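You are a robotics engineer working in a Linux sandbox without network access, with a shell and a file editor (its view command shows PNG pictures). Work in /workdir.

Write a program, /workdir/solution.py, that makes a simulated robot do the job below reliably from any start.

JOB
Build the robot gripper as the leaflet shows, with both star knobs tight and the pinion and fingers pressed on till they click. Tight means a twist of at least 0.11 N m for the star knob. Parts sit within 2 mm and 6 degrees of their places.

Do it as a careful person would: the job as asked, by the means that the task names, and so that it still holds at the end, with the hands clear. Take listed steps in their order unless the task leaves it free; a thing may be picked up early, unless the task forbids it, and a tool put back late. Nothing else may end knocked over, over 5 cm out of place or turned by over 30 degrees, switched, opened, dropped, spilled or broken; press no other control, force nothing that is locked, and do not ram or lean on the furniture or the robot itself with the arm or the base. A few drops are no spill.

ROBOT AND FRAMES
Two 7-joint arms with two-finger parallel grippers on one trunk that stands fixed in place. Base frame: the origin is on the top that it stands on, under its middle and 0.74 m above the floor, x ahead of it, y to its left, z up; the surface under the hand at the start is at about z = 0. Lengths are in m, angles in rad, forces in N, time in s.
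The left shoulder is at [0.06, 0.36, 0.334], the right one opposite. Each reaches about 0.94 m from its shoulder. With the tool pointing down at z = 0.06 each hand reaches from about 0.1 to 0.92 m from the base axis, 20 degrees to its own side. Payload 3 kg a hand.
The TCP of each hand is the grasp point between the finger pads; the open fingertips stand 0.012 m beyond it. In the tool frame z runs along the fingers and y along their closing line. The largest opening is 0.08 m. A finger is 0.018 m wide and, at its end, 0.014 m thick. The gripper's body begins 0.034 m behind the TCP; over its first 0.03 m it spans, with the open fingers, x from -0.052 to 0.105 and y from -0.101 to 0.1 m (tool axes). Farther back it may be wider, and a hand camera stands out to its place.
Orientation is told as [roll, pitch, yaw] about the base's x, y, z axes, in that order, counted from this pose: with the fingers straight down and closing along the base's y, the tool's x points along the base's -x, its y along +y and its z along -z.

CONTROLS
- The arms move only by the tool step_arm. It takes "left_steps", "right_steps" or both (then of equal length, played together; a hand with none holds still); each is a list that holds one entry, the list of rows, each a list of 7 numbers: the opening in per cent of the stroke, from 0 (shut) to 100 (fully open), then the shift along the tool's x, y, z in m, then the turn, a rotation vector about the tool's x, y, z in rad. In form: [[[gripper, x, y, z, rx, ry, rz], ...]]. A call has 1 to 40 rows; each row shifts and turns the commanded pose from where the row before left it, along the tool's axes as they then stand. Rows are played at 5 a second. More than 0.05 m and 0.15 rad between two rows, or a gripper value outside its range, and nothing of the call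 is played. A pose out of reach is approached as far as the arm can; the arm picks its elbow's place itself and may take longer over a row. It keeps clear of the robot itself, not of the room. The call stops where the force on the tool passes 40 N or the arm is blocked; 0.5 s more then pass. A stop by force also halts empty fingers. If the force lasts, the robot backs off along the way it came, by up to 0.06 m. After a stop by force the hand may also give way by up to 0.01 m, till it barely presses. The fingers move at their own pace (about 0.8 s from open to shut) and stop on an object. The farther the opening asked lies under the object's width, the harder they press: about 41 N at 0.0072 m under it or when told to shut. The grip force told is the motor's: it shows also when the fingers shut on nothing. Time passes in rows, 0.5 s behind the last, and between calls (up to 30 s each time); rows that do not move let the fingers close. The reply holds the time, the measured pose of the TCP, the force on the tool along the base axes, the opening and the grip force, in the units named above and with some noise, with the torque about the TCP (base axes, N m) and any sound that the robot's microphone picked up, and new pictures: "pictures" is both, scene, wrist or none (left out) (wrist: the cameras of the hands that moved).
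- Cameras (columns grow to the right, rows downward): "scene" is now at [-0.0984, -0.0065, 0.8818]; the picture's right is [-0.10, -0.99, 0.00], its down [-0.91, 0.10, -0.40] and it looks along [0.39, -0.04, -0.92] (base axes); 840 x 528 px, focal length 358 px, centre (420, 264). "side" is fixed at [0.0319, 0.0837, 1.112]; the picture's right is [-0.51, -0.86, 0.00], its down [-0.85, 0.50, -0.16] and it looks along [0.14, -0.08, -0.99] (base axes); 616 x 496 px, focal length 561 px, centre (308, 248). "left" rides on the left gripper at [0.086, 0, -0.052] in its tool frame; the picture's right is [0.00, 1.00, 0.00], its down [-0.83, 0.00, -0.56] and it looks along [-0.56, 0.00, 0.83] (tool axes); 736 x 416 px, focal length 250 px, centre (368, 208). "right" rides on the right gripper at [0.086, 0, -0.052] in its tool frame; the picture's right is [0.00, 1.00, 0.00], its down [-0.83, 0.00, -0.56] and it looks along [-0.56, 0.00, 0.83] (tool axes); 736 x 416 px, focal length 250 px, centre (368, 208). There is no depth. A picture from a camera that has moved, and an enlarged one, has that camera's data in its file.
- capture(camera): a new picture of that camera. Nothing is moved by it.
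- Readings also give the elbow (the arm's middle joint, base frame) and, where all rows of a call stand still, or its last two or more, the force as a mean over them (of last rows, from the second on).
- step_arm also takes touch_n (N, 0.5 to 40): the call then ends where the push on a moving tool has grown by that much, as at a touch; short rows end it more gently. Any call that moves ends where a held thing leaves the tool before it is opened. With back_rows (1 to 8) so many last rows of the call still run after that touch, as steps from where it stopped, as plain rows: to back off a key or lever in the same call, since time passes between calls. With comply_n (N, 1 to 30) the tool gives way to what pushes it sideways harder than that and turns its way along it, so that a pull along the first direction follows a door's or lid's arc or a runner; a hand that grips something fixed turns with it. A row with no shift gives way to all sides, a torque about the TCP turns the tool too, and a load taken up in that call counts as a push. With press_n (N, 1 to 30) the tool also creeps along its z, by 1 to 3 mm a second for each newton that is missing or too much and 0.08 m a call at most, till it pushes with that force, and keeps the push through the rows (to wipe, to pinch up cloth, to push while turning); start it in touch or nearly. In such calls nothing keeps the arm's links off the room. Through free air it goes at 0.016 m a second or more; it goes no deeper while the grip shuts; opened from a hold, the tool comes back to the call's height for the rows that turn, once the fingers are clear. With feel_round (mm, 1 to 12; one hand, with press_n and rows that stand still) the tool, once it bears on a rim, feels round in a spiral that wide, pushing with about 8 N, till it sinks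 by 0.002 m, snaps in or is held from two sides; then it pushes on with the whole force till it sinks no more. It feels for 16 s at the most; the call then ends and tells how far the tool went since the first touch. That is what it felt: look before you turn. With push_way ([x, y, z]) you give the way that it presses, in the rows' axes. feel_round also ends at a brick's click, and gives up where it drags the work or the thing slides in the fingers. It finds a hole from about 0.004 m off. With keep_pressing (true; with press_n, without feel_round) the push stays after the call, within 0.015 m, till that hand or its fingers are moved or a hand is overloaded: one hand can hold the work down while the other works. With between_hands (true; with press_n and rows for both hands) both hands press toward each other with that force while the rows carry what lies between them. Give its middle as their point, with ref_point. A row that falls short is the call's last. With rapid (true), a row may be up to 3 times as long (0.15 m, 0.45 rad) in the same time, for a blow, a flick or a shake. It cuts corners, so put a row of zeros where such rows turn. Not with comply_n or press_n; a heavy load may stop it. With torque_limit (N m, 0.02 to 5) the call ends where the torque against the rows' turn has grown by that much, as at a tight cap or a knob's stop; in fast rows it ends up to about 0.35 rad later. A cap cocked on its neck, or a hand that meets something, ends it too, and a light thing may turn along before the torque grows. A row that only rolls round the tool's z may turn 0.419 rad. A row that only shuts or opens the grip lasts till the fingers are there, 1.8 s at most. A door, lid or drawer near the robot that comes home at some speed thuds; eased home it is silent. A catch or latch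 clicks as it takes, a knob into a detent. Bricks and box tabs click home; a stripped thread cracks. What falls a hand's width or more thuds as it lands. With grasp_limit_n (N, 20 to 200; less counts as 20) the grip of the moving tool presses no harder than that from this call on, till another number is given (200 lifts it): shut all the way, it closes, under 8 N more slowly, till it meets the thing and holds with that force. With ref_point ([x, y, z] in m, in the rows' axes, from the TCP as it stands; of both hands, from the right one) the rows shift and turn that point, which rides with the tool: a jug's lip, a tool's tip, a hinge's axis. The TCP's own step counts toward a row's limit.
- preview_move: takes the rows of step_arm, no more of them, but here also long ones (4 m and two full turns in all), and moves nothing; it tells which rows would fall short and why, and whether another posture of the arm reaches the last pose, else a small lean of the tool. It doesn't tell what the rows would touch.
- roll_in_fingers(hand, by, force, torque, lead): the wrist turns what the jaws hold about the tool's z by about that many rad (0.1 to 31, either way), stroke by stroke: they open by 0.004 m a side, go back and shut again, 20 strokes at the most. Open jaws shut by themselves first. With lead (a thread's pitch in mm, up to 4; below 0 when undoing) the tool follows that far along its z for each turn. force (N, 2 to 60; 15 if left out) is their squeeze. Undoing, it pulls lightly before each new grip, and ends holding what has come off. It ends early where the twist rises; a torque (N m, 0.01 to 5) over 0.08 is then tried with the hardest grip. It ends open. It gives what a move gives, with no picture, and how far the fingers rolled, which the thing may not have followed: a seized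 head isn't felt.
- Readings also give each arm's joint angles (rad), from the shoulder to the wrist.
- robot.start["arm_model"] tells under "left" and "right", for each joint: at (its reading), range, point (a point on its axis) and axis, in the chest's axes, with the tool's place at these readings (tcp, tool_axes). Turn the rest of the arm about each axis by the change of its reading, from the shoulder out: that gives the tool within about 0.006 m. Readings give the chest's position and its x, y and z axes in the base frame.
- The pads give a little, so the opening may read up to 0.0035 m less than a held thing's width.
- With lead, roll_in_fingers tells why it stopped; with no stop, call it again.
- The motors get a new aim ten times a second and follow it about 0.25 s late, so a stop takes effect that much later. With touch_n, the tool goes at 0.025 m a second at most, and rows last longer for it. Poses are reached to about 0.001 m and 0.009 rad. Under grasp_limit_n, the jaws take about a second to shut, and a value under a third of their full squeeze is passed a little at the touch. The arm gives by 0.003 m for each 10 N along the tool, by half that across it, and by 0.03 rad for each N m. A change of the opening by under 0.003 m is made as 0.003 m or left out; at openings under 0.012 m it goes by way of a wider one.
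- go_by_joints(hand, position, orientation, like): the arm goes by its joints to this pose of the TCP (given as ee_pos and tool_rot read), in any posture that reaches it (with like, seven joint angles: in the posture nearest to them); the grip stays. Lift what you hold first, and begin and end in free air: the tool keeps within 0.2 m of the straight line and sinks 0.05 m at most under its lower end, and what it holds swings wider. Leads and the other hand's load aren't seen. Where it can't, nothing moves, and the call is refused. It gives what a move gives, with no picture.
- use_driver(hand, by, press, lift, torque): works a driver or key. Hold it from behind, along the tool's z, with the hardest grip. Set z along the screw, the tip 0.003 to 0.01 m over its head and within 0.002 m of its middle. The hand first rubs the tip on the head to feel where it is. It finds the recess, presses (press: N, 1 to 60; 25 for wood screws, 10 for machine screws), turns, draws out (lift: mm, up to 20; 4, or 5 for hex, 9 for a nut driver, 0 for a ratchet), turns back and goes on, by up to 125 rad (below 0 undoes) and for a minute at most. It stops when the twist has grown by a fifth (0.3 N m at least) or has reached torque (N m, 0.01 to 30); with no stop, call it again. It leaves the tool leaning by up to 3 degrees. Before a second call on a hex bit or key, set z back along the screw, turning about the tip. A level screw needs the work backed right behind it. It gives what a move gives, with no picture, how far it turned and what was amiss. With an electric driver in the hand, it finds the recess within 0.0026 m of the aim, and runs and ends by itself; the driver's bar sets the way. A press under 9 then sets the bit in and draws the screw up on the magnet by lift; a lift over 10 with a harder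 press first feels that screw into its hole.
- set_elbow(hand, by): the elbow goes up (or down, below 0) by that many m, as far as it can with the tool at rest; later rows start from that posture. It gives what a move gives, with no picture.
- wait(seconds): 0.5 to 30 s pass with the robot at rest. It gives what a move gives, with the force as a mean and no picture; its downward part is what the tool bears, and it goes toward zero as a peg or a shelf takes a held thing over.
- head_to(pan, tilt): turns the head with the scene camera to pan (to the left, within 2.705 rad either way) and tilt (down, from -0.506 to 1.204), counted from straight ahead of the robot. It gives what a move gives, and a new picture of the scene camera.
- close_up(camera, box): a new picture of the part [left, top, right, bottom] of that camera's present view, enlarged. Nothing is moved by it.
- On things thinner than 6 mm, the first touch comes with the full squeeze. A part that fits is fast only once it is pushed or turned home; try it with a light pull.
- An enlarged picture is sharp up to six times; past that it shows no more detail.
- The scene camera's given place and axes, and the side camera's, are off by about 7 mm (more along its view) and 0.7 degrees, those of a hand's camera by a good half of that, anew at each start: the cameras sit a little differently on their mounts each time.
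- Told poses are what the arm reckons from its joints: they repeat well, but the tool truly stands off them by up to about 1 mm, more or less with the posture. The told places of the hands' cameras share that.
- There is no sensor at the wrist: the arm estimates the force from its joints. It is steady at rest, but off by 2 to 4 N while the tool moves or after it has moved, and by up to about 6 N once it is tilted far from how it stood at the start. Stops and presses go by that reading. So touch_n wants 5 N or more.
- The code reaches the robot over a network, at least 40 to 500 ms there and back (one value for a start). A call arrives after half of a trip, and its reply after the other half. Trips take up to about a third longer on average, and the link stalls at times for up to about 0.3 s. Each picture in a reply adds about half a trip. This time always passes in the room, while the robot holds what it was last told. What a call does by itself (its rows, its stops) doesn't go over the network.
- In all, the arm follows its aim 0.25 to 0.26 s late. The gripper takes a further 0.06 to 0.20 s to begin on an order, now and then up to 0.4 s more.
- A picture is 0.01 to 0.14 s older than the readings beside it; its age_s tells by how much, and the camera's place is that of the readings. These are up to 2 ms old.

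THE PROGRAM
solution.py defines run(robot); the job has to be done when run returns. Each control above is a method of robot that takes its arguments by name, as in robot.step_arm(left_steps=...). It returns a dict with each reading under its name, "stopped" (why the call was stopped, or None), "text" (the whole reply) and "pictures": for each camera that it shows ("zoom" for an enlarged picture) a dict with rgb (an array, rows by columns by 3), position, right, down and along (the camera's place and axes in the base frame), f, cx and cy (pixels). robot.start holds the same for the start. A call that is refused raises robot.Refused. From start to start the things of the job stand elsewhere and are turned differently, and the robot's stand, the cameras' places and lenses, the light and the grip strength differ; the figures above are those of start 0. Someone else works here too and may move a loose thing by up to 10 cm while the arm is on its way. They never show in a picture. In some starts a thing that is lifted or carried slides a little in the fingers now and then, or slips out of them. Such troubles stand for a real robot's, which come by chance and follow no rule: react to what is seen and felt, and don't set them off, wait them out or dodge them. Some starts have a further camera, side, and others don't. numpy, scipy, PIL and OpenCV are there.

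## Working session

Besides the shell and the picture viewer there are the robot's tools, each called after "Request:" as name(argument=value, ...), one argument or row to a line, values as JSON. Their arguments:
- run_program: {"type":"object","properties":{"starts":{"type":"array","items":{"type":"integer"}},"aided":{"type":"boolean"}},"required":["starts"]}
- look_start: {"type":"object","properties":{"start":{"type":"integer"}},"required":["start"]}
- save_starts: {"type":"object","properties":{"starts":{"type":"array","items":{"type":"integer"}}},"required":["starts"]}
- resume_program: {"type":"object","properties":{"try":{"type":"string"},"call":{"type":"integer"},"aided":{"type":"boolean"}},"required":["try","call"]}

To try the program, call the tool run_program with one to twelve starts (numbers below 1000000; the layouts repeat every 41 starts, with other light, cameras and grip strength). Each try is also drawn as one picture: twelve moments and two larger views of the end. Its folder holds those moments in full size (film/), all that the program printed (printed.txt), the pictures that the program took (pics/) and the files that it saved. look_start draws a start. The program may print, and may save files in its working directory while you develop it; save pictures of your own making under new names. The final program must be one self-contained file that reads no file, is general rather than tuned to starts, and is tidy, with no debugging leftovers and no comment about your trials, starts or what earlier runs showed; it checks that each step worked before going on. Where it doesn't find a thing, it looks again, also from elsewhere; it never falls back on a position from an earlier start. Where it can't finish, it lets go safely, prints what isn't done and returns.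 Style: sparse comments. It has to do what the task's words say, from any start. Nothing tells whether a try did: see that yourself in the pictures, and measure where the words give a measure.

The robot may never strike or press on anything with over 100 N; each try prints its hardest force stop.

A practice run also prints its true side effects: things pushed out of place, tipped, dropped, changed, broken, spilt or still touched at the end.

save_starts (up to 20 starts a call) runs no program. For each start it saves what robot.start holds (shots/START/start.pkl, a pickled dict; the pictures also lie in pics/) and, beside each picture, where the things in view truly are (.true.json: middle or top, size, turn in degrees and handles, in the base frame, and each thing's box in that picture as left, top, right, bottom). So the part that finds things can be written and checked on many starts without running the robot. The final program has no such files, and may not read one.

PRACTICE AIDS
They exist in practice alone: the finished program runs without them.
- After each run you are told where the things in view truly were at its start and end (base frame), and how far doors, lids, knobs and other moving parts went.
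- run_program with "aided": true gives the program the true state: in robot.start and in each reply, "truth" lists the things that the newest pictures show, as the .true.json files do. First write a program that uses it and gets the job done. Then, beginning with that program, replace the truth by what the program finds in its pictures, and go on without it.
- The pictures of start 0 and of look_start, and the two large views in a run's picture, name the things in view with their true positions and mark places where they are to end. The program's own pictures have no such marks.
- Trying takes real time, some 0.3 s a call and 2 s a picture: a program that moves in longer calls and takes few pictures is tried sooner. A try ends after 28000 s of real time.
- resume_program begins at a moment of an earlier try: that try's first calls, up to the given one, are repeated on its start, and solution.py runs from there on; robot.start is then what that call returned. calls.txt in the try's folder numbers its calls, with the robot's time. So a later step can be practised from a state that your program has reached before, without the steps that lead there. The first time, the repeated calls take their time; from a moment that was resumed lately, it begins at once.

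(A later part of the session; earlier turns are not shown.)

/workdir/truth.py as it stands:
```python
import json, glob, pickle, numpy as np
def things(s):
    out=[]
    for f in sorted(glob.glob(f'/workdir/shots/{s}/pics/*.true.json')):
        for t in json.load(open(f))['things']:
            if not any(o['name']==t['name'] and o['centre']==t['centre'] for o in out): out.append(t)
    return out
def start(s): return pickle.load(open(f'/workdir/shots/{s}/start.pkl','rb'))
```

```bash
cd /workdir; python3 -c "
from truth import *
for s in list(range(43))+[82]:
    d=start(s)
    print(s,d['left_ee_pos'],d['left_tool_rot'],d['left_joint angles'],d['right_ee_pos'],d['right_joint angles'],d['head pan, tilt'],[ (c,p['rgb'].shape[:2],p['f']) for c,p in d['pictures'].items() if c in('left','scene')])
" | head -24
```

```text
0 [0.6105, 0.2169, 0.3092] [0.0, 0.0, 0.0] [0.182, 0.084, 0.075, 2.025, -0.007, 1.033, 0.26] [0.53, -0.1947, 0.2769] [0.255, -0.08, 0.084, 2.314, 0.009, 0.908, 0.332] [-0.105, 1.162] [('scene', (528, 840), 358.1), ('left', (416, 736), 249.5)]
1 [0.6171, -0.0447, 0.2806] [-0.002, 0.0, 0.002] [0.567, 0.476, 0.075, 1.536, -0.037, 1.129, 0.651] [0.4955, -0.4535, 0.279] [-0.223, -0.239, 0.012, 2.48, 0.003, 0.899, -0.215] [-0.482, 1.087] [('scene', (528, 840), 377.4), ('left', (416, 736), 249.5)]
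2 [0.5511, -0.0983, 0.3292] [0.0, 0.0, 0.0] [0.677, 0.387, 0.089, 1.546, -0.035, 1.208, 0.773] [0.3856, -0.4623, 0.3189] [-0.325, -0.644, 0.019, 2.71, 0.012, 1.075, -0.316] [-1.141, 0.888] [('scene', (528, 840), 367.3), ('left', (416, 736), 249.5)]
3 [0.4268, 0.5085, 0.357] [0.0, 0.0, 0.001] [-0.384, -0.487, -0.002, 2.496, -0.002, 1.134, -0.382] [0.5849, 0.0475, 0.2806] [0.578, 0.398, 0.096, 1.66, -0.042, 1.086, 0.686] [0.141, 1.047] [('scene', (528, 840), 381.5), ('left', (416, 736), 249.5)]
4 [0.632, 0.1684, 0.2566] [0.0, 0.0, 0.0] [0.223, 0.243, 0.106, 1.953, -0.031, 0.948, 0.344] [0.4986, -0.2303, 0.2727] [0.073, -0.197, 0.211, 2.452, 0.054, 0.885, 0.246] [-0.298, 1.143] [('scene', (528, 840), 335.9), ('left', (416, 736), 249.5)]
5 [0.4718, 0.367, 0.3166] [0.0, 0.0, 0.002] [-0.035, -0.394, 0.017, 2.525, 0.009, 1.012, -0.023] [0.6349, 0.0113, 0.324] [0.499, 0.435, 0.093, 1.491, -0.04, 1.22, 0.602] [0.319, 1.175] [('scene', (528, 840), 424.3), ('left', (416, 736), 249.5)]
6 [0.6413, -0.0375, 0.2962] [0.0, 0.0, 0.0] [0.546, 0.522, 0.07, 1.426, -0.038, 1.196, 0.621] [0.3357, -0.4275, 0.3097] [0.051, -0.899, -0.281, 2.861, -0.239, 1.169, -0.033] [-0.161, 1.161] [('scene', (528, 840), 372.9), ('left', (416, 736), 249.5)]
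7 [0.532, -0.073, 0.3266] [0.002, 0.002, -0.001] [0.595, 0.29, 0.168, 1.7, -0.052, 1.157, 0.773] [0.3823, -0.3952, 0.3179] [-0.145, -0.709, 0.033, 2.756, 0.024, 1.096, -0.131] [-0.559, 1.136] [('scene', (528, 840), 353.7), ('left', (416, 736), 249.5)]
8 [0.523, 0.4021, 0.2775] [0.001, 0.0, 0.002] [-0.103, -0.178, 0.012, 2.423, 0.003, 0.897, -0.093] [0.6514, -0.1899, 0.328] [0.192, 0.208, 0.096, 1.81, -0.023, 1.126, 0.295] [-0.201, 1.112] [('scene', (528, 840), 334.9), ('left', (416, 736), 249.5)]
9 [0.4557, 0.2443, 0.3264] [0.0, 0.0, 0.0] [-0.014, -0.421, 0.281, 2.505, 0.131, 1.047, 0.178] [0.535, -0.1242, 0.3451] [0.36, -0.061, 0.098, 2.107, 0.007, 1.096, 0.456] [-0.044, 1.056] [('scene', (528, 840), 403.8), ('left', (416, 736), 249.5)]
10 [0.5053, 0.1179, 0.3218] [0.0, 0.0, 0.0] [0.188, -0.115, 0.302, 2.224, 0.04, 1.026, 0.468] [0.5657, -0.3728, 0.2682] [-0.028, -0.045, 0.003, 2.299, 0.0, 0.888, -0.024] [-0.058, 1.164] [('scene', (528, 840), 363.1), ('left', (416, 736), 249.5)]
11 [0.4178, 0.4377, 0.3573] [0.0, 0.0, 0.002] [-0.168, -0.588, -0.04, 2.571, -0.024, 1.159, -0.19] [0.604, 0.0187, 0.3253] [0.534, 0.36, 0.087, 1.6, -0.033, 1.185, 0.625] [0.07, 1.061] [('scene', (528, 840), 414.5), ('left', (416, 736), 249.5)]
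12 [0.5401, 0.366, 0.327] [0.0, 0.0, 0.0] [-0.019, -0.194, 0.007, 2.302, 0.002, 1.033, -0.014] [0.6419, -0.1237, 0.3507] [0.318, 0.23, 0.075, 1.717, -0.017, 1.194, 0.396] [-0.045, 1.11] [('scene', (528, 840), 355.1), ('left', (416, 736), 249.5)]
13 [0.4074, 0.5337, 0.2506] [0.002, 0.002, -0.003] [-0.489, -0.37, 0.026, 2.688, 0.01, 0.822, -0.475] [0.5833, 0.092, 0.3049] [0.672, 0.469, 0.051, 1.485, -0.024, 1.187, 0.726] [0.023, 1.189] [('scene', (528, 840), 421.6), ('left', (416, 736), 249.5)]
14 [0.5727, 0.1192, 0.3447] [0.0, 0.0, 0.002] [0.353, 0.047, 0.089, 1.977, -0.005, 1.117, 0.443] [0.5844, -0.3402, 0.2754] [0.038, -0.003, -0.002, 2.227, 0.0, 0.916, 0.037] [-0.119, 1.117] [('scene', (528, 840), 354.3), ('left', (416, 736), 249.5)]
15 [0.5778, 0.3355, 0.2688] [0.0, 0.0, 0.0] [0.045, -0.012, 0.002, 2.257, 0.0, 0.897, 0.047] [0.6053, -0.1152, 0.2868] [0.332, 0.19, 0.096, 1.944, -0.023, 1.007, 0.436] [0.101, 1.143] [('scene', (528, 840), 373.6), ('left', (416, 736), 249.5)]
16 [0.6642, 0.2111, 0.3092] [-0.002, 0.0, 0.002] [0.166, 0.243, 0.082, 1.81, -0.021, 1.091, 0.257] [0.4787, -0.2432, 0.2793] [-0.03, -0.284, 0.297, 2.513, 0.105, 0.904, 0.192] [-0.251, 1.169] [('scene', (528, 840), 358.0), ('left', (416, 736), 249.5)]
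17 [0.5561, -0.0637, 0.287] [0.0, 0.0, 0.0] [0.634, 0.354, 0.084, 1.707, -0.033, 1.082, 0.728] [0.3882, -0.4103, 0.2845] [-0.171, -0.634, 0.019, 2.798, 0.014, 0.977, -0.164] [-0.468, 1.157] [('scene', (528, 840), 331.4), ('left', (416, 736), 249.5)]
18 [0.5501, 0.3522, 0.3316] [0.0, 0.0, 0.002] [0.023, -0.168, -0.005, 2.264, -0.002, 1.045, 0.017] [0.5904, -0.138, 0.2878] [0.307, 0.124, 0.093, 2.03, -0.014, 0.988, 0.407] [0.143, 1.176] [('scene', (528, 840), 434.2), ('left', (416, 736), 249.5)]
19 [0.375, 0.4776, 0.2575] [0.0, 0.0, 0.0] [-0.384, -0.569, 0.03, 2.827, 0.021, 0.883, -0.372] [0.4815, 0.0593, 0.2636] [0.707, 0.209, 0.079, 1.979, -0.019, 0.955, 0.796] [-0.021, 1.155] [('scene', (528, 840), 360.6), ('left', (416, 736), 249.5)]
20 [0.5228, 0.4122, 0.2846] [0.0, 0.0, 0.002] [-0.124, -0.185, 0.01, 2.41, 0.003, 0.916, -0.113] [0.5918, -0.071, 0.2793] [0.433, 0.22, 0.07, 1.922, -0.017, 0.998, 0.51] [0.234, 1.152] [('scene', (528, 840), 371.6), ('left', (416, 736), 249.5)]
21 [0.6424, 0.1922, 0.2728] [0.0, 0.0, 0.0] [0.208, 0.23, 0.077, 1.927, -0.021, 0.986, 0.295] [0.5902, -0.3529, 0.2537] [0.03, 0.044, -0.016, 2.231, 0.002, 0.867, 0.012] [0.131, 1.04] [('scene', (528, 840), 330.0), ('left', (416, 736), 249.5)]
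22 [0.6224, 0.2583, 0.3125] [0.0, 0.0, 0.0] [0.113, 0.089, 0.066, 2.009, -0.007, 1.044, 0.183] [0.4937, -0.2484, 0.2866] [0.126, -0.244, 0.124, 2.463, 0.038, 0.92, 0.222] [-0.155, 1.086] [('scene', (528, 840), 432.0), ('left', (416, 736), 249.5)]
23 [0.5769, 0.3524, 0.3301] [0.0, 0.0, 0.002] [-0.007, -0.087, 0.023, 2.178, 0.002, 1.051, 0.014] [0.5531, -0.1896, 0.3166] [0.229, -0.061, 0.101, 2.182, 0.007, 1.019, 0.326] [0.073, 1.201] [('scene', (528, 840), 326.9), ('left', (416, 736), 249.5)]Exception ignored on flushing sys.stdout:
BrokenPipeError: [Errno 32] Broken pipe
```

```bash
cd /workdir; cat > solution.py <<'E'
import numpy as np, cv2
def run(robot):
    r=robot.close_up(camera='right',box=[240,100,736,416])
    print(r.keys(), {k:(v if k!='rgb' else v.shape) for k,v in r['pictures']['zoom'].items()})
    print(r['text'])
    for b in ([245,240,385,365],[365,240,505,365],[480,240,620,365],[596,240,736,365],[555,160,705,255],[460,160,600,255],[360,160,490,255],[255,160,385,255],[520,100,660,175],[400,100,550,175],[270,100,420,175]):
        r=robot.close_up(camera='right',box=b)
        print(b,{k:(v if k!='rgb' else v.shape) for k,v in r['pictures']['zoom'].items()}, r['time'])
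    r=robot.close_up(camera='scene',box=[280,180,580,310])
    print({k:(v if k!='rgb' else v.shape) for k,v in r['pictures']['zoom'].items()}, r['time'])
    r=robot.capture(camera='scene')
    print(r['text'])
    print([x for x in dir(robot) if not x.startswith('_')])
E
```

```text
(no output)
```

Request:
run_program(
  starts=[0],
  aided=true,
)

```text
start 0: the program crashed; ended at 0 s after 2 calls; force stops 0; side effects: none; picture: runs/004_start0/film.png
truly, at the start (base frame, m): gripper body middle [0.396, -0.115, 0.03], turned -116.0 degrees; servo middle [0.271, 0.049, 0.021], turned 151.0 degrees; slotted cover middle [0.425, -0.285, 0.015], turned -90.0 degrees; toothed rack middle [0.246, 0.23, 0.018], turned -123.0 degrees; spacer middle [0.201, -0.124, 0.009], turned 68.0 degrees; finger tip middle [0.261, -0.278, 0.014], turned -22.0 degrees; toothed rack middle [0.068, -0.002, 0.018], turned -91.0 degrees; spacer middle [0.39, -0.009, 0.009], turned 119.0 degrees; finger tip middle [0.28, -0.085, 0.014], turned -166.0 degrees; pinion middle [0.403, 0.047, 0.004], turned 137.0 degrees; star knob middle [0.191, -0.385, 0.007], turned -120.0 degrees; gripper finger middle [0.276, -0.418, 0.007], turned -81.0 degrees; star knob middle [0.27, -0.011, 0.007], turned 101.0 degrees; gripper finger middle [0.363, -0.419, 0.007], turned -159.0 degrees; leaflet middle [0.612, -0.09, 0.133], turned -89.0 degrees; carton of orange filament middle [0.46, -0.576, 0.105], turned -85.0 degrees
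truly, at the end (base frame, m): gripper body middle [0.396, -0.115, 0.03], turned -116.0 degrees; servo middle [0.271, 0.049, 0.021], turned 151.0 degrees; slotted cover middle [0.425, -0.285, 0.015], turned -90.0 degrees; toothed rack middle [0.246, 0.23, 0.018], turned -123.0 degrees; spacer middle [0.201, -0.124, 0.009], turned 68.0 degrees; finger tip middle [0.261, -0.278, 0.014], turned -22.0 degrees; toothed rack middle [0.068, -0.002, 0.018], turned -91.0 degrees; spacer middle [0.39, -0.009, 0.009], turned 119.0 degrees; finger tip middle [0.28, -0.085, 0.014], turned -166.0 degrees; pinion middle [0.403, 0.047, 0.004], turned 137.0 degrees; star knob middle [0.191, -0.385, 0.007], turned -120.0 degrees; gripper finger middle [0.276, -0.418, 0.007], turned -81.0 degrees; star knob middle [0.27, -0.011, 0.007], turned 101.0 degrees; gripper finger middle [0.363, -0.419, 0.007], turned -159.0 degrees; leaflet middle [0.612, -0.09, 0.133], turned -89.0 degrees; carton of orange filament middle [0.46, -0.576, 0.105], turned -85.0 degrees
dict_keys(['stopped', 'text', '1.32 times; it has an f, cx and cy of its own', 'truth', 'pictures']) {'position': array([ 0.4433, -0.1945,  0.3291]), 'right': array([-0.001 ,  1.    ,  0.0017]), 'down': array([ 8.275e-01, -1.000e-04,  5.615e-01]), 'along': array([ 0.5615,  0.002 , -0.8275]), 'f': 328.5, 'cx': 251.5, 'cy': 142.2, 'age_s': 0.053, 'rgb': (416, 736, 3)}
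1.32 times; it has an f, cx and cy of its own
Traceback (most recent call last):
  File "solution.py", line 8, in run
    print(b,{k:(v if k!='rgb' else v.shape) for k,v in r['pictures']['zoom'].items()}, r['time'])
                                                                                       ~^^^^^^^^
KeyError: 'time'
```

```bash
cd /workdir; ls -R runs/004_start0 | head -40; cat runs/004_start0/calls.txt; ls runs
```

```text
runs/004_start0:
calls.txt
film
film.png
pics
printed.txt
solution.py

runs/004_start0/film:
00_0s.png
01_0s.png
02_0s.png
03_0s.png
04_0s.png
05_0s.png
06_0s.png
07_0s.png
08_0s.png
09_0s.png
10_0s.png
11_0s.png

runs/004_start0/pics:
000_left.json
000_left.png
000_right.json
000_right.png
000_scene.json
000_scene.png
000_side.json
000_side.png
001_zoom.json
001_zoom.png
002_zoom.json
002_zoom.png
1 0.1 s close_up
2 0.3 s close_up
004_start0
```

```bash
cd /workdir; mkdir -p dev; cat > dev/base.py <<'E'
import numpy as np, cv2, pickle, json, time, os
from scipy.spatial.transform import Rotation as Rot
R0=np.diag([-1.,1.,-1.])
def rpy(r): return Rot.from_euler('xyz',r).as_matrix()@R0
class H:
    def __init__(s,robot):
        s.r=robot; s.last=robot.start; s.g={'left':100,'right':100}
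    def pose(s,h): return np.array(s.last[h+'_ee_pos']),rpy(s.last[h+'_tool_rot'])
    def rows(s,p0,Ra,p,R,g,v=0.04,w=0.12,hold=0):
        rv=Rot.from_matrix(Ra.T@R).as_rotvec()
        n=max(1,int(np.ceil(max(np.linalg.norm(p-p0)/v,np.linalg.norm(rv)/w))))
        out=[]
        for i in range(n):
            Ri=Ra@Rot.from_rotvec(rv*i/n).as_matrix()
            out.append([g,*(Ri.T@(p-p0)/n),*(rv/n)])
        out+= [[g,0,0,0,0,0,0]]*hold
        return [[float(x) for x in r] for r in out]
    def go(s,h,p,rot,g=None,v=0.04,w=0.12,hold=1,**kw):
        if g is not None: s.g[h]=g
        p0,Ra=s.pose(h)
        R=rpy(rot) if np.shape(rot)==(3,) else rot
        rows=s.rows(p0,Ra,np.array(p,float),R,s.g[h],v,w,hold)
        for i in range(0,len(rows),40):
            s.last=s.r.step_arm(**{h+'_steps':[rows[i:i+40]]},**kw)
            if s.last['stopped']: break
        q,Rq=s.pose(h)
        print(h,'t',s.last['time'],'at',q,'err mm',np.round((q-p)*1000,1),'mrad',np.round(Rot.from_matrix(Rq@R.T).as_rotvec()*1000,1),'F',s.last[h+'_contact_force'],'w',s.last[h+'_grip_width'],s.last[h+'_grasp_force'],s.last['stopped'])
        return s.last
def proj(c,P):
    d=np.asarray(P,float)-c['position']
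    z=d@c['along']
    return np.stack([c['cx']+c['f']*(d@c['right'])/z,c['cy']+c['f']*(d@c['down'])/z],-1)
def save(name,c):
    cv2.imwrite(name+'.png',c['rgb'][...,::-1])
    json.dump({k:(v.tolist() if hasattr(v,'tolist') else v) for k,v in c.items() if k!='rgb'},open(name+'.json','w'))
E
cat dev/base.py > solution.py; cat >> solution.py <<'E'
def run(robot):
    h=H(robot)
    r=h.go('right',[0.40,-0.09,0.30],[0,0,0])
    r=h.go('right',[0.36,-0.09,0.2],[0,-0.3,0],pictures='wrist')
    print(r['text'])
    c=r['pictures']['right']
    for i,z in enumerate([0.195,0.12,0.045]):
        for j,y in enumerate([0.06,-0.04,-0.14,-0.24]):
            u,v=proj(c,[0.516+z*0.364,y,z])
            b=[int(u-75),int(v-45),int(u+75),int(v+45)]
            q=robot.close_up(camera='right',box=b)
            save(f'leaf_{i}_{j}',q['pictures']['zoom'])
E
```

```text
(no output)
```

Request:
run_program(
  starts=[0],
)

```text
start 0: the program crashed; ended at 4 s after 3 calls; force stops 0; side effects: none; picture: runs/005_start0/film.png
truly, at the start (base frame, m): gripper body middle [0.396, -0.115, 0.03], turned -116.0 degrees; servo middle [0.271, 0.049, 0.021], turned 151.0 degrees; slotted cover middle [0.425, -0.285, 0.015], turned -90.0 degrees; toothed rack middle [0.246, 0.23, 0.018], turned -123.0 degrees; spacer middle [0.201, -0.124, 0.009], turned 68.0 degrees; finger tip middle [0.261, -0.278, 0.014], turned -22.0 degrees; toothed rack middle [0.068, -0.002, 0.018], turned -91.0 degrees; spacer middle [0.39, -0.009, 0.009], turned 119.0 degrees; finger tip middle [0.28, -0.085, 0.014], turned -166.0 degrees; pinion middle [0.403, 0.047, 0.004], turned 137.0 degrees; star knob middle [0.191, -0.385, 0.007], turned -120.0 degrees; gripper finger middle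 [0.276, -0.418, 0.007], turned -81.0 degrees; star knob middle [0.27, -0.011, 0.007], turned 101.0 degrees; gripper finger middle [0.363, -0.419, 0.007], turned -159.0 degrees; leaflet middle [0.612, -0.09, 0.133], turned -89.0 degrees; carton of orange filament middle [0.46, -0.576, 0.105], turned -85.0 degrees
truly, at the end (base frame, m): gripper body middle [0.396, -0.115, 0.03], turned -116.0 degrees; servo middle [0.271, 0.049, 0.021], turned 151.0 degrees; slotted cover middle [0.425, -0.285, 0.015], turned -90.0 degrees; toothed rack middle [0.246, 0.23, 0.018], turned -123.0 degrees; spacer middle [0.201, -0.124, 0.009], turned 68.0 degrees; finger tip middle [0.261, -0.278, 0.014], turned -22.0 degrees; toothed rack middle [0.068, -0.002, 0.018], turned -91.0 degrees; spacer middle [0.39, -0.009, 0.009], turned 119.0 degrees; finger tip middle [0.28, -0.085, 0.014], turned -166.0 degrees; pinion middle [0.403, 0.047, 0.004], turned 137.0 degrees; star knob middle [0.191, -0.385, 0.007], turned -120.0 degrees; gripper finger middle [0.276, -0.418, 0.007], turned -81.0 degrees; star knob middle [0.27, -0.011, 0.007], turned 101.0 degrees; gripper finger middle [0.363, -0.419, 0.007], turned -159.0 degrees; leaflet middle [0.612, -0.09, 0.133], turned -89.0 degrees
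right t 1.9 at [ 0.3999 -0.0906  0.3002] err mm [-0.1 -0.6  0.2] mrad [ 0. -2.  0.] F [0.5, -1.5, -0.2] w 0.08 0.1 None
right t 3.3 at [ 0.3596 -0.0899  0.2001] err mm [-0.4  0.1  0.1] mrad [2.9 2.  2.9] F [-1.1, -0.6, 1.3] w 0.08 0.1 None
time: 3.3
left_ee_pos: [0.6104, 0.217, 0.3091]
left_tool_rot: [0.0, 0.0, 0.0]
left_contact_force: [0.2, 0.5, 0.1]
left_ft_torque: [-0.05, 0.04, -0.06]
left_grip_width: 0.08
left_grasp_force: 0.1
left_joint angles: [0.182, 0.084, 0.075, 2.025, -0.007, 1.031, 0.26]
left_elbow: [0.1659, 0.3338, 0.642]
right_ee_pos: [0.3596, -0.0899, 0.2001]
right_tool_rot: [0.003, -0.298, 0.002]
right_contact_force: [-1.1, -0.6, 1.3]
right_ft_torque: [0.27, 0.0, -0.14]
right_grip_width: 0.08
right_grasp_force: 0.1
right_joint angles: [0.293, -0.304, 0.504, 2.834, -0.182, 0.367, 0.955]
right_elbow: [0.0241, -0.3291, 0.6568]
right joints allow a turn about the tool's z of: [2.094, -5.061]
chest position: [0.0, -0.0001, 0.334]
chest axes: [[1.0, 0.0, 0.0], [0.0, 1.0, 0.0], [0.0, 0.0, 1.0]]
head pan, tilt: [-0.105, 1.162]
Traceback (most recent call last):
  File "solution.py", line 46, in run
    q=robot.close_up(camera='right',box=b)
Refused: 417 is not a number from 0 to 416
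```

```bash
cd /workdir; cat >> dev/base.py <<'E'
def box(c,u,v,w,h):
    Hh,W=c['rgb'].shape[:2]
    l=int(np.clip(u-w/2,0,W-w)); t=int(np.clip(v-h/2,0,Hh-h))
    return [l,t,l+int(w),t+int(h)]
E
cat dev/base.py > solution.py; cat >> solution.py <<'E'
def run(robot):
    h=H(robot)
    r=h.go('right',[0.40,-0.09,0.30],[0,0,0])
    for i,z in enumerate([0.195,0.12,0.045]):
        for j,y in enumerate([0.01,-0.19]):
            r=h.go('right',[0.516+z*0.364-0.10,y,z+0.1],[0,-0.3,0],pictures='wrist')
            c=r['pictures']['right']
            for k,dy in enumerate([0.05,-0.05]):
                u,v=proj(c,[0.516+z*0.364,y+dy,z])
                q=robot.close_up(camera='right',box=box(c,u,v,190,115))
                save(f'leaf_{i}_{2*j+k}',q['pictures']['zoom'])
E
```

```text
(no output)
```

Request:
run_program(
  starts=[0],
  aided=true,
)

```text
start 0: the program ran to its end; ended at 17 s after 19 calls; force stops 0; side effects: none; picture: runs/006_start0/film.png
truly, at the start (base frame, m): gripper body middle [0.396, -0.115, 0.03], turned -116.0 degrees; servo middle [0.271, 0.049, 0.021], turned 151.0 degrees; slotted cover middle [0.425, -0.285, 0.015], turned -90.0 degrees; toothed rack middle [0.246, 0.23, 0.018], turned -123.0 degrees; spacer middle [0.201, -0.124, 0.009], turned 68.0 degrees; finger tip middle [0.261, -0.278, 0.014], turned -22.0 degrees; toothed rack middle [0.068, -0.002, 0.018], turned -91.0 degrees; spacer middle [0.39, -0.009, 0.009], turned 119.0 degrees; finger tip middle [0.28, -0.085, 0.014], turned -166.0 degrees; pinion middle [0.403, 0.047, 0.004], turned 137.0 degrees; star knob middle [0.191, -0.385, 0.007], turned -120.0 degrees; gripper finger middle [0.276, -0.418, 0.007], turned -81.0 degrees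; star knob middle [0.27, -0.011, 0.007], turned 101.0 degrees; gripper finger middle [0.363, -0.419, 0.007], turned -159.0 degrees; leaflet middle [0.612, -0.09, 0.133], turned -89.0 degrees; carton of orange filament middle [0.46, -0.576, 0.105], turned -85.0 degrees
truly, at the end (base frame, m): gripper body middle [0.396, -0.115, 0.03], turned -116.0 degrees; servo middle [0.271, 0.049, 0.021], turned 151.0 degrees; slotted cover middle [0.425, -0.285, 0.015], turned -90.0 degrees; toothed rack middle [0.246, 0.23, 0.018], turned -123.0 degrees; spacer middle [0.201, -0.124, 0.009], turned 68.0 degrees; finger tip middle [0.261, -0.278, 0.014], turned -22.0 degrees; toothed rack middle [0.068, -0.002, 0.018], turned -91.0 degrees; spacer middle [0.39, -0.009, 0.009], turned 119.0 degrees; finger tip middle [0.28, -0.085, 0.014], turned -166.0 degrees; pinion middle [0.403, 0.047, 0.004], turned 137.0 degrees; star knob middle [0.191, -0.385, 0.007], turned -120.0 degrees; gripper finger middle [0.276, -0.418, 0.007], turned -81.0 degrees; star knob middle [0.27, -0.011, 0.007], turned 101.0 degrees; gripper finger middle [0.363, -0.419, 0.007], turned -159.0 degrees; leaflet middle [0.612, -0.09, 0.133], turned -89.0 degrees; carton of orange filament middle [0.46, -0.576, 0.105], turned -85.0 degrees
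right t 1.8 at [ 0.3999 -0.0904  0.3006] err mm [-0.1 -0.4  0.6] mrad [ 0. -2.  0.] F [0.9, -1.5, -0.9] w 0.08 0.1 None
right t 3.5 at [0.4866 0.0103 0.2942] err mm [-0.4  0.3 -0.8] mrad [-1.9  5.   4.4] F [-2.9, -0.5, 0.1] w 0.08 0.1 None
right t 6.1 at [ 0.4864 -0.1902  0.294 ] err mm [-0.6 -0.2 -1. ] mrad [ 1.9 -5.  -0.4] F [-2.7, -1.3, 0.3] w 0.08 0.1 None
right t 8.6 at [0.4602 0.0101 0.221 ] err mm [0.5 0.1 1. ] mrad [-2.9  3.  -4.9] F [-0.4, -0.4, -0.6] w 0.08 0.1 None
right t 11.1 at [ 0.4602 -0.19    0.2193] err mm [ 0.5  0.  -0.7] mrad [ 6.7 -1.   1.1] F [0.0, 0.6, -1.1] w 0.08 0.0 None
right t 13.7 at [0.4326 0.0106 0.1442] err mm [ 0.2  0.6 -0.8] mrad [-5.7 -0.   2.2] F [-2.2, 0.0, 1.0] w 0.08 0.1 None
right t 16.3 at [ 0.4322 -0.1908  0.145 ] err mm [-0.2 -0.8 -0. ] mrad [ 3.8 -2.  -1.8] F [-2.9, 0.9, 1.5] w 0.08 0.0 None
```

```bash
cd /workdir; ls runs/006_start0; python3 -c "
import cv2,numpy as np
for i in range(3):
    ims=[cv2.imread(f'runs/006_start0/leaf_{i}_{j}.png')[::-1,::-1] for j in range(4)]
    cv2.imwrite(f'v/leaf{i}.png',np.vstack([np.hstack(ims[:2]),np.hstack(ims[2:])]))
"
```

```text
calls.txt
film
film.png
leaf_0_0.json
leaf_0_0.png
leaf_0_1.json
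leaf_0_1.png
leaf_0_2.json
leaf_0_2.png
leaf_0_3.json
leaf_0_3.png
leaf_1_0.json
leaf_1_0.png
leaf_1_1.json
leaf_1_1.png
leaf_1_2.json
leaf_1_2.png
leaf_1_3.json
leaf_1_3.png
leaf_2_0.json
leaf_2_0.png
leaf_2_1.json
leaf_2_1.png
leaf_2_2.json
leaf_2_2.png
leaf_2_3.json
leaf_2_3.png
pics
printed.txt
solution.py
```

View /workdir/v/leaf0.png

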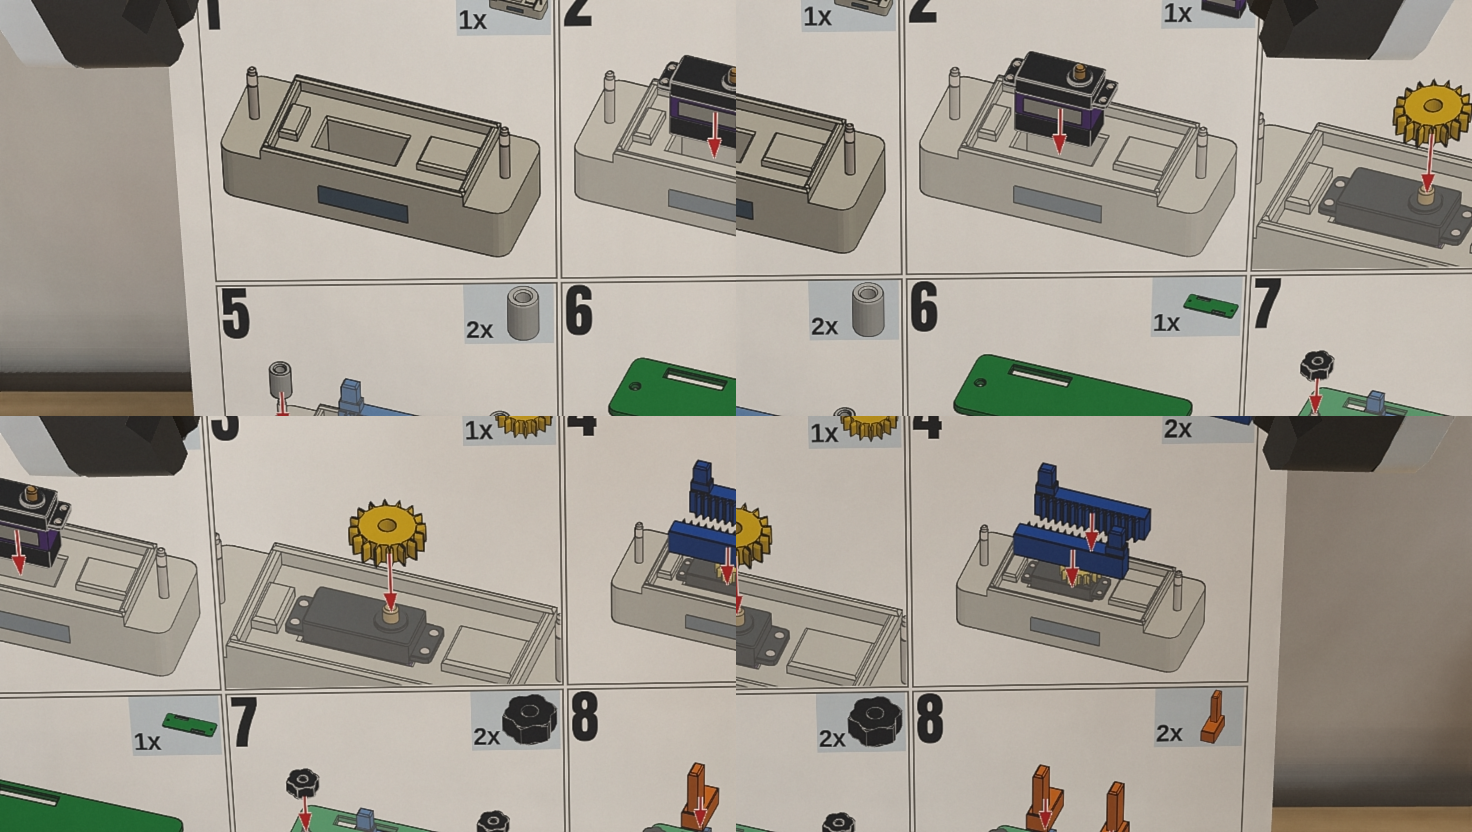

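View /workdir/v/leaf1.png

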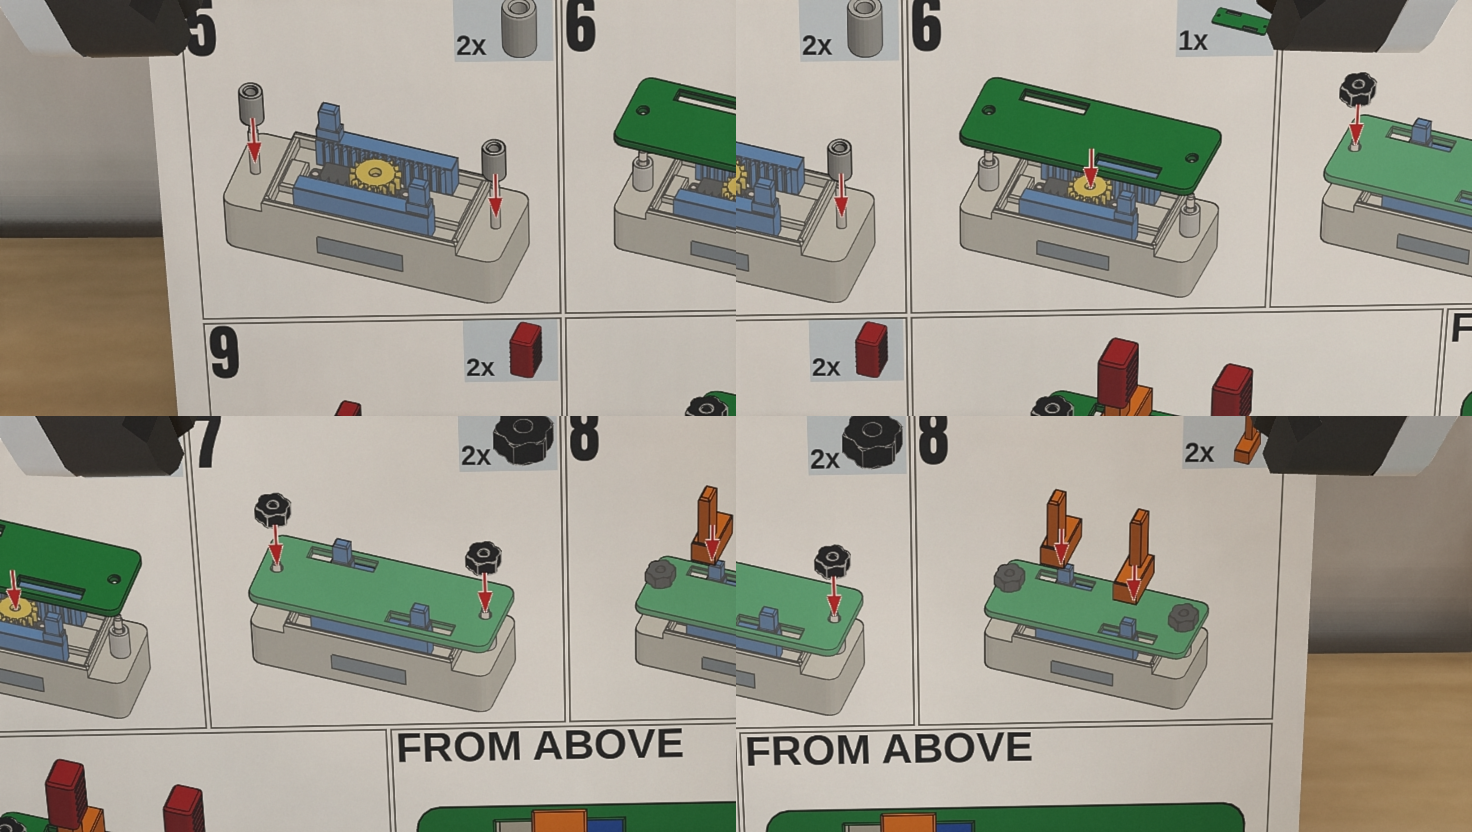

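View /workdir/v/leaf2.png

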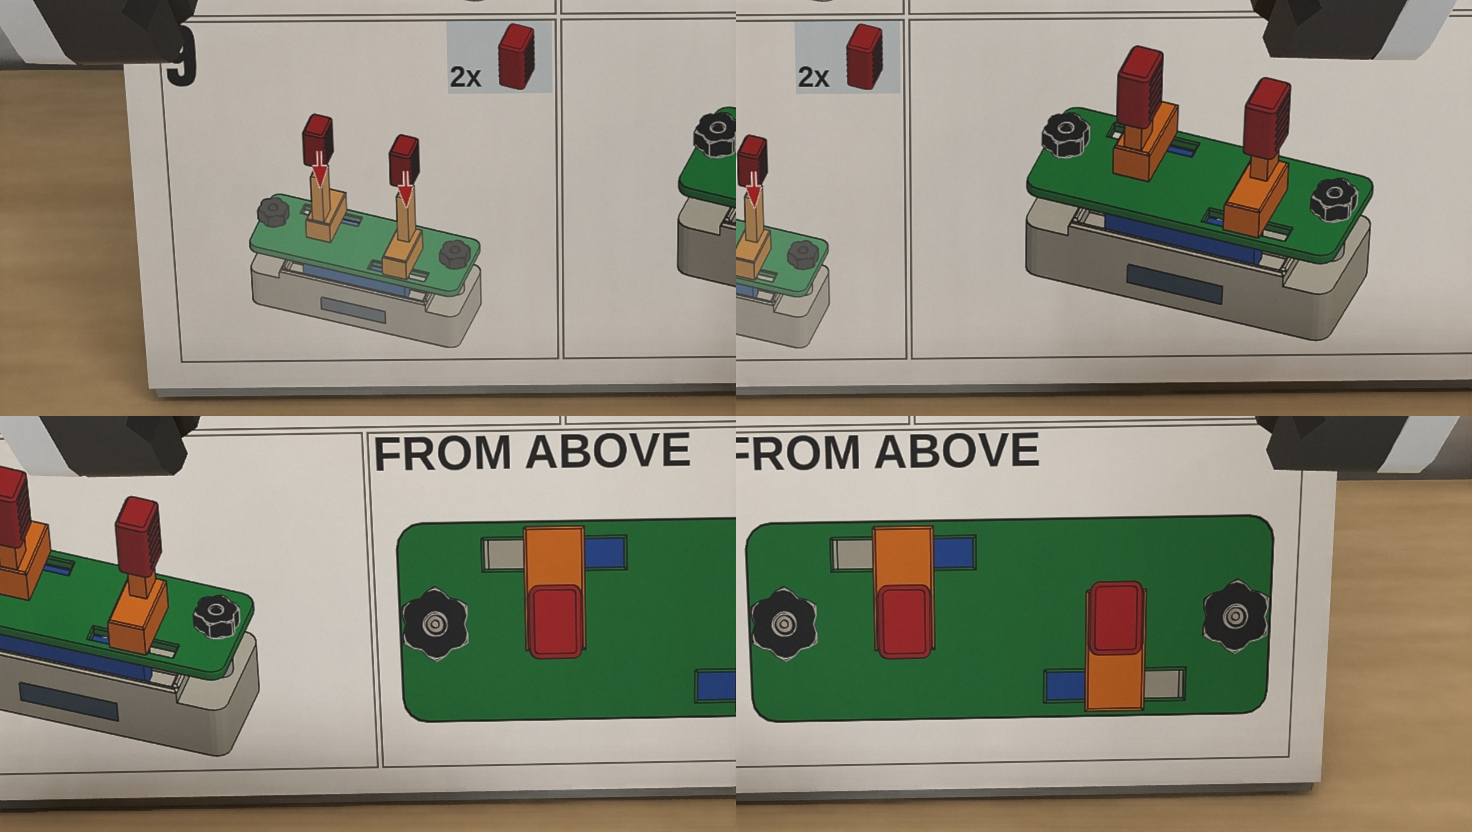

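```bash
cd /workdir; cat dev/base.py > solution.py; cat >> solution.py <<'E'
def run(robot):
    h=H(robot)
    T=[]
    for t in robot.start['truth']: T.append(t)
    print(type(robot.start['truth']))
    h.go('left',[0.45,0.45,0.35],[0,0,0])
    h.go('right',[0.40,-0.15,0.28],[0,0,0])
    def shoot(name,P,yaw,pitch,d,size):
        R=rpy([0,pitch,0]); R=Rot.from_euler('z',yaw).as_matrix()@R
        cam=np.array([0.086,0,-0.052]); dirn=np.array([-0.42,0,0.907])
        p=np.array(P)-R@(cam+d*dirn)
        r=h.go('right',p,R,pictures='wrist',hold=2)
        c=r['pictures']['right']
        u,v=proj(c,P)
        w=min(736,max(123,size*250/d)); 
        q=robot.close_up(camera='right',box=box(c,u,v,w,w*416/736))
        save(name,q['pictures']['zoom'])
    for name,P,d,size,yaws in [('body',[0.396,-0.115,0.035],0.17,0.18,[-0.454,1.117]),('servo',[0.271,0.049,0.025],0.15,0.09,[-0.506,1.064]),('pinion',[0.403,0.047,0.004],0.14,0.06,[0]),('spacer',[0.39,-0.009,0.009],0.14,0.06,[0]),('knob',[0.27,-0.011,0.007],0.14,0.06,[0]),('tip',[0.28,-0.085,0.014],0.14,0.07,[0.24,1.81,-1.33]),('cover',[0.425,-0.285,0.015],0.17,0.18,[0])]:
        for k,y in enumerate(yaws):
            shoot(f'{name}_{k}',P,y,0,d,size)
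    h.go('right',[0.35,-0.3,0.2],[0,0,0])
    for k,y in enumerate([0,0.8,-0.8,-1.6]):
        shoot(f'finger_{k}',[0.363,-0.419,0.007],y,0,0.15,0.11) if 0 else None
E
python3 - <<'E'
import re
E

```

```text
(no output)
```

Request:
run_program(
  starts=[0],
  aided=true,
)

```text
start 0: the program ran to its end; ended at 46 s after 25 calls; force stops 0; side effects: none; picture: runs/007_start0/film.png
truly, at the start (base frame, m): gripper body middle [0.396, -0.115, 0.03], turned -116.0 degrees; servo middle [0.271, 0.049, 0.021], turned 151.0 degrees; slotted cover middle [0.425, -0.285, 0.015], turned -90.0 degrees; toothed rack middle [0.246, 0.23, 0.018], turned -123.0 degrees; spacer middle [0.201, -0.124, 0.009], turned 68.0 degrees; finger tip middle [0.261, -0.278, 0.014], turned -22.0 degrees; toothed rack middle [0.068, -0.002, 0.018], turned -91.0 degrees; spacer middle [0.39, -0.009, 0.009], turned 119.0 degrees; finger tip middle [0.28, -0.085, 0.014], turned -166.0 degrees; pinion middle [0.403, 0.047, 0.004], turned 137.0 degrees; star knob middle [0.191, -0.385, 0.007], turned -120.0 degrees; gripper finger middle [0.276, -0.418, 0.007], turned -81.0 degrees; star knob middle [0.27, -0.011, 0.007], turned 101.0 degrees; gripper finger middle [0.363, -0.419, 0.007], turned -159.0 degrees; leaflet middle [0.612, -0.09, 0.133], turned -89.0 degrees; carton of orange filament middle [0.46, -0.576, 0.105], turned -85.0 degrees
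truly, at the end (base frame, m): gripper body middle [0.396, -0.115, 0.03], turned -116.0 degrees; servo middle [0.271, 0.049, 0.021], turned 151.0 degrees; slotted cover middle [0.425, -0.285, 0.015], turned -90.0 degrees; toothed rack middle [0.246, 0.23, 0.018], turned -123.0 degrees; spacer middle [0.201, -0.124, 0.009], turned 68.0 degrees; finger tip middle [0.261, -0.278, 0.014], turned -22.0 degrees; toothed rack middle [0.068, -0.002, 0.018], turned -91.0 degrees; spacer middle [0.39, -0.009, 0.009], turned 119.0 degrees; finger tip middle [0.28, -0.085, 0.014], turned -166.0 degrees; pinion middle [0.403, 0.047, 0.004], turned 137.0 degrees; star knob middle [0.191, -0.385, 0.007], turned -120.0 degrees; gripper finger middle [0.276, -0.418, 0.007], turned -81.0 degrees; star knob middle [0.27, -0.011, 0.007], turned 101.0 degrees; gripper finger middle [0.363, -0.419, 0.007], turned -159.0 degrees; carton of orange filament middle [0.46, -0.576, 0.105], turned -85.0 degrees; carton of grey filament middle [0.46, -0.57, 0.035], turned -92.0 degrees
<class 'list'>
left t 2.4 at [0.4497 0.4495 0.3502] err mm [-0.3 -0.5  0.2] mrad [ 0. -2.  2.] F [0.3, -2.4, -0.7] w 0.08 0.0 None
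right t 4.1 at [ 0.3997 -0.1506  0.2802] err mm [-0.3 -0.6  0.2] mrad [ 0. -2.  0.] F [-0.4, -2.1, 0.7] w 0.08 0.0 None
right t 5.9 at [ 0.409  -0.1211  0.1373] err mm [-0.1  0.3  0.1] mrad [-1.8  0.9  2. ] F [-2.1, -2.3, 1.5] w 0.08 0.0 None
right t 10.0 at [ 0.4029 -0.102   0.137 ] err mm [ 0.5 -0.1 -0.2] mrad [-0.   4.5 -7. ] F [-1.2, -2.0, 0.1] w 0.08 0.2 None
right t 14.2 at [0.2905 0.0366 0.109 ] err mm [-0.6 -1.3 -0.1] mrad [ 2.5 -5.9  7. ] F [0.6, -1.3, 0.9] w 0.08 0.1 None
right t 18.3 at [0.2822 0.0696 0.1092] err mm [0.  0.5 0.1] mrad [ 1.5  2.6 -1. ] F [-0.7, -3.0, 0.3] w 0.08 0.1 None
right t 21.4 at [0.4302 0.0473 0.0797] err mm [0.  0.3 0.7] mrad [-2. -0.  2.] F [-2.8, -1.2, -0.2] w 0.08 0.1 None
right t 23.1 at [ 0.4169 -0.0089  0.0831] err mm [-0.3  0.1 -0.9] mrad [ 2. -4. -5.] F [-1.2, 0.3, 1.8] w 0.08 0.0 None
right t 25.1 at [ 0.2969 -0.0114  0.0828] err mm [-0.3 -0.4  0.8] mrad [ 0. -2.  2.] F [0.8, -1.0, -0.8] w 0.08 0.1 None
right t 26.9 at [ 0.3073 -0.0788  0.0897] err mm [ 0.9 -0.3  0.7] mrad [-1.7  6.8  3. ] F [-0.5, 1.8, 0.9] w 0.08 0.1 None
right t 31.0 at [ 0.2735 -0.0584  0.0883] err mm [-0.1  0.2 -0.7] mrad [-3.4  1.2 -5. ] F [-0.5, 0.7, 0.6] w 0.08 0.2 None
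right t 40.0 at [ 0.2865 -0.1109  0.0879] err mm [ 0.   0.5 -1.1] mrad [-1.7 -5.6  3. ] F [-2.4, 0.7, 0.4] w 0.08 0.1 None
right t 43.7 at [ 0.4402 -0.2856  0.1164] err mm [ 0.6 -0.6 -0.8] mrad [5. 1. 2.] F [-2.4, 0.0, 0.1] w 0.08 0.0 None
right t 45.7 at [ 0.3499 -0.2995  0.1993] err mm [-0.1  0.5 -0.7] mrad [-0.  3.  2.] F [0.3, -1.0, -0.3] w 0.08 0.1 None
```

```bash
cd /workdir; cat > mont2.py <<'E'
import cv2,numpy as np,sys,os
# usage: out cols scale files (rotated 180)
out,cols,sc=sys.argv[1],int(sys.argv[2]),float(sys.argv[3])
ims=[]
for f in sys.argv[4:]:
    im=cv2.imread(f)[::-1,::-1].copy()
    im=cv2.resize(im,None,fx=sc,fy=sc,interpolation=cv2.INTER_AREA if sc<1 else cv2.INTER_CUBIC)
    cv2.putText(im,os.path.basename(f),(3,14),0,0.45,(0,255,255),1); ims.append(im)
h=max(i.shape[0] for i in ims); w=max(i.shape[1] for i in ims)
M=np.zeros(((len(ims)+cols-1)//cols*h,cols*w,3),np.uint8)
for k,i in enumerate(ims): M[k//cols*h:k//cols*h+i.shape[0],k%cols*w:k%cols*w+i.shape[1]]=i
cv2.imwrite(out,M)
E
cd runs/007_start0; python3 ../../mont2.py ../../v/a.png 2 1.3 body_0.png body_1.png servo_0.png servo_1.png;  python3 ../../mont2.py ../../v/b.png 2 1 pinion_0.png spacer_0.png knob_0.png tip_?.png cover_0.png
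```

```text
(no output)
```

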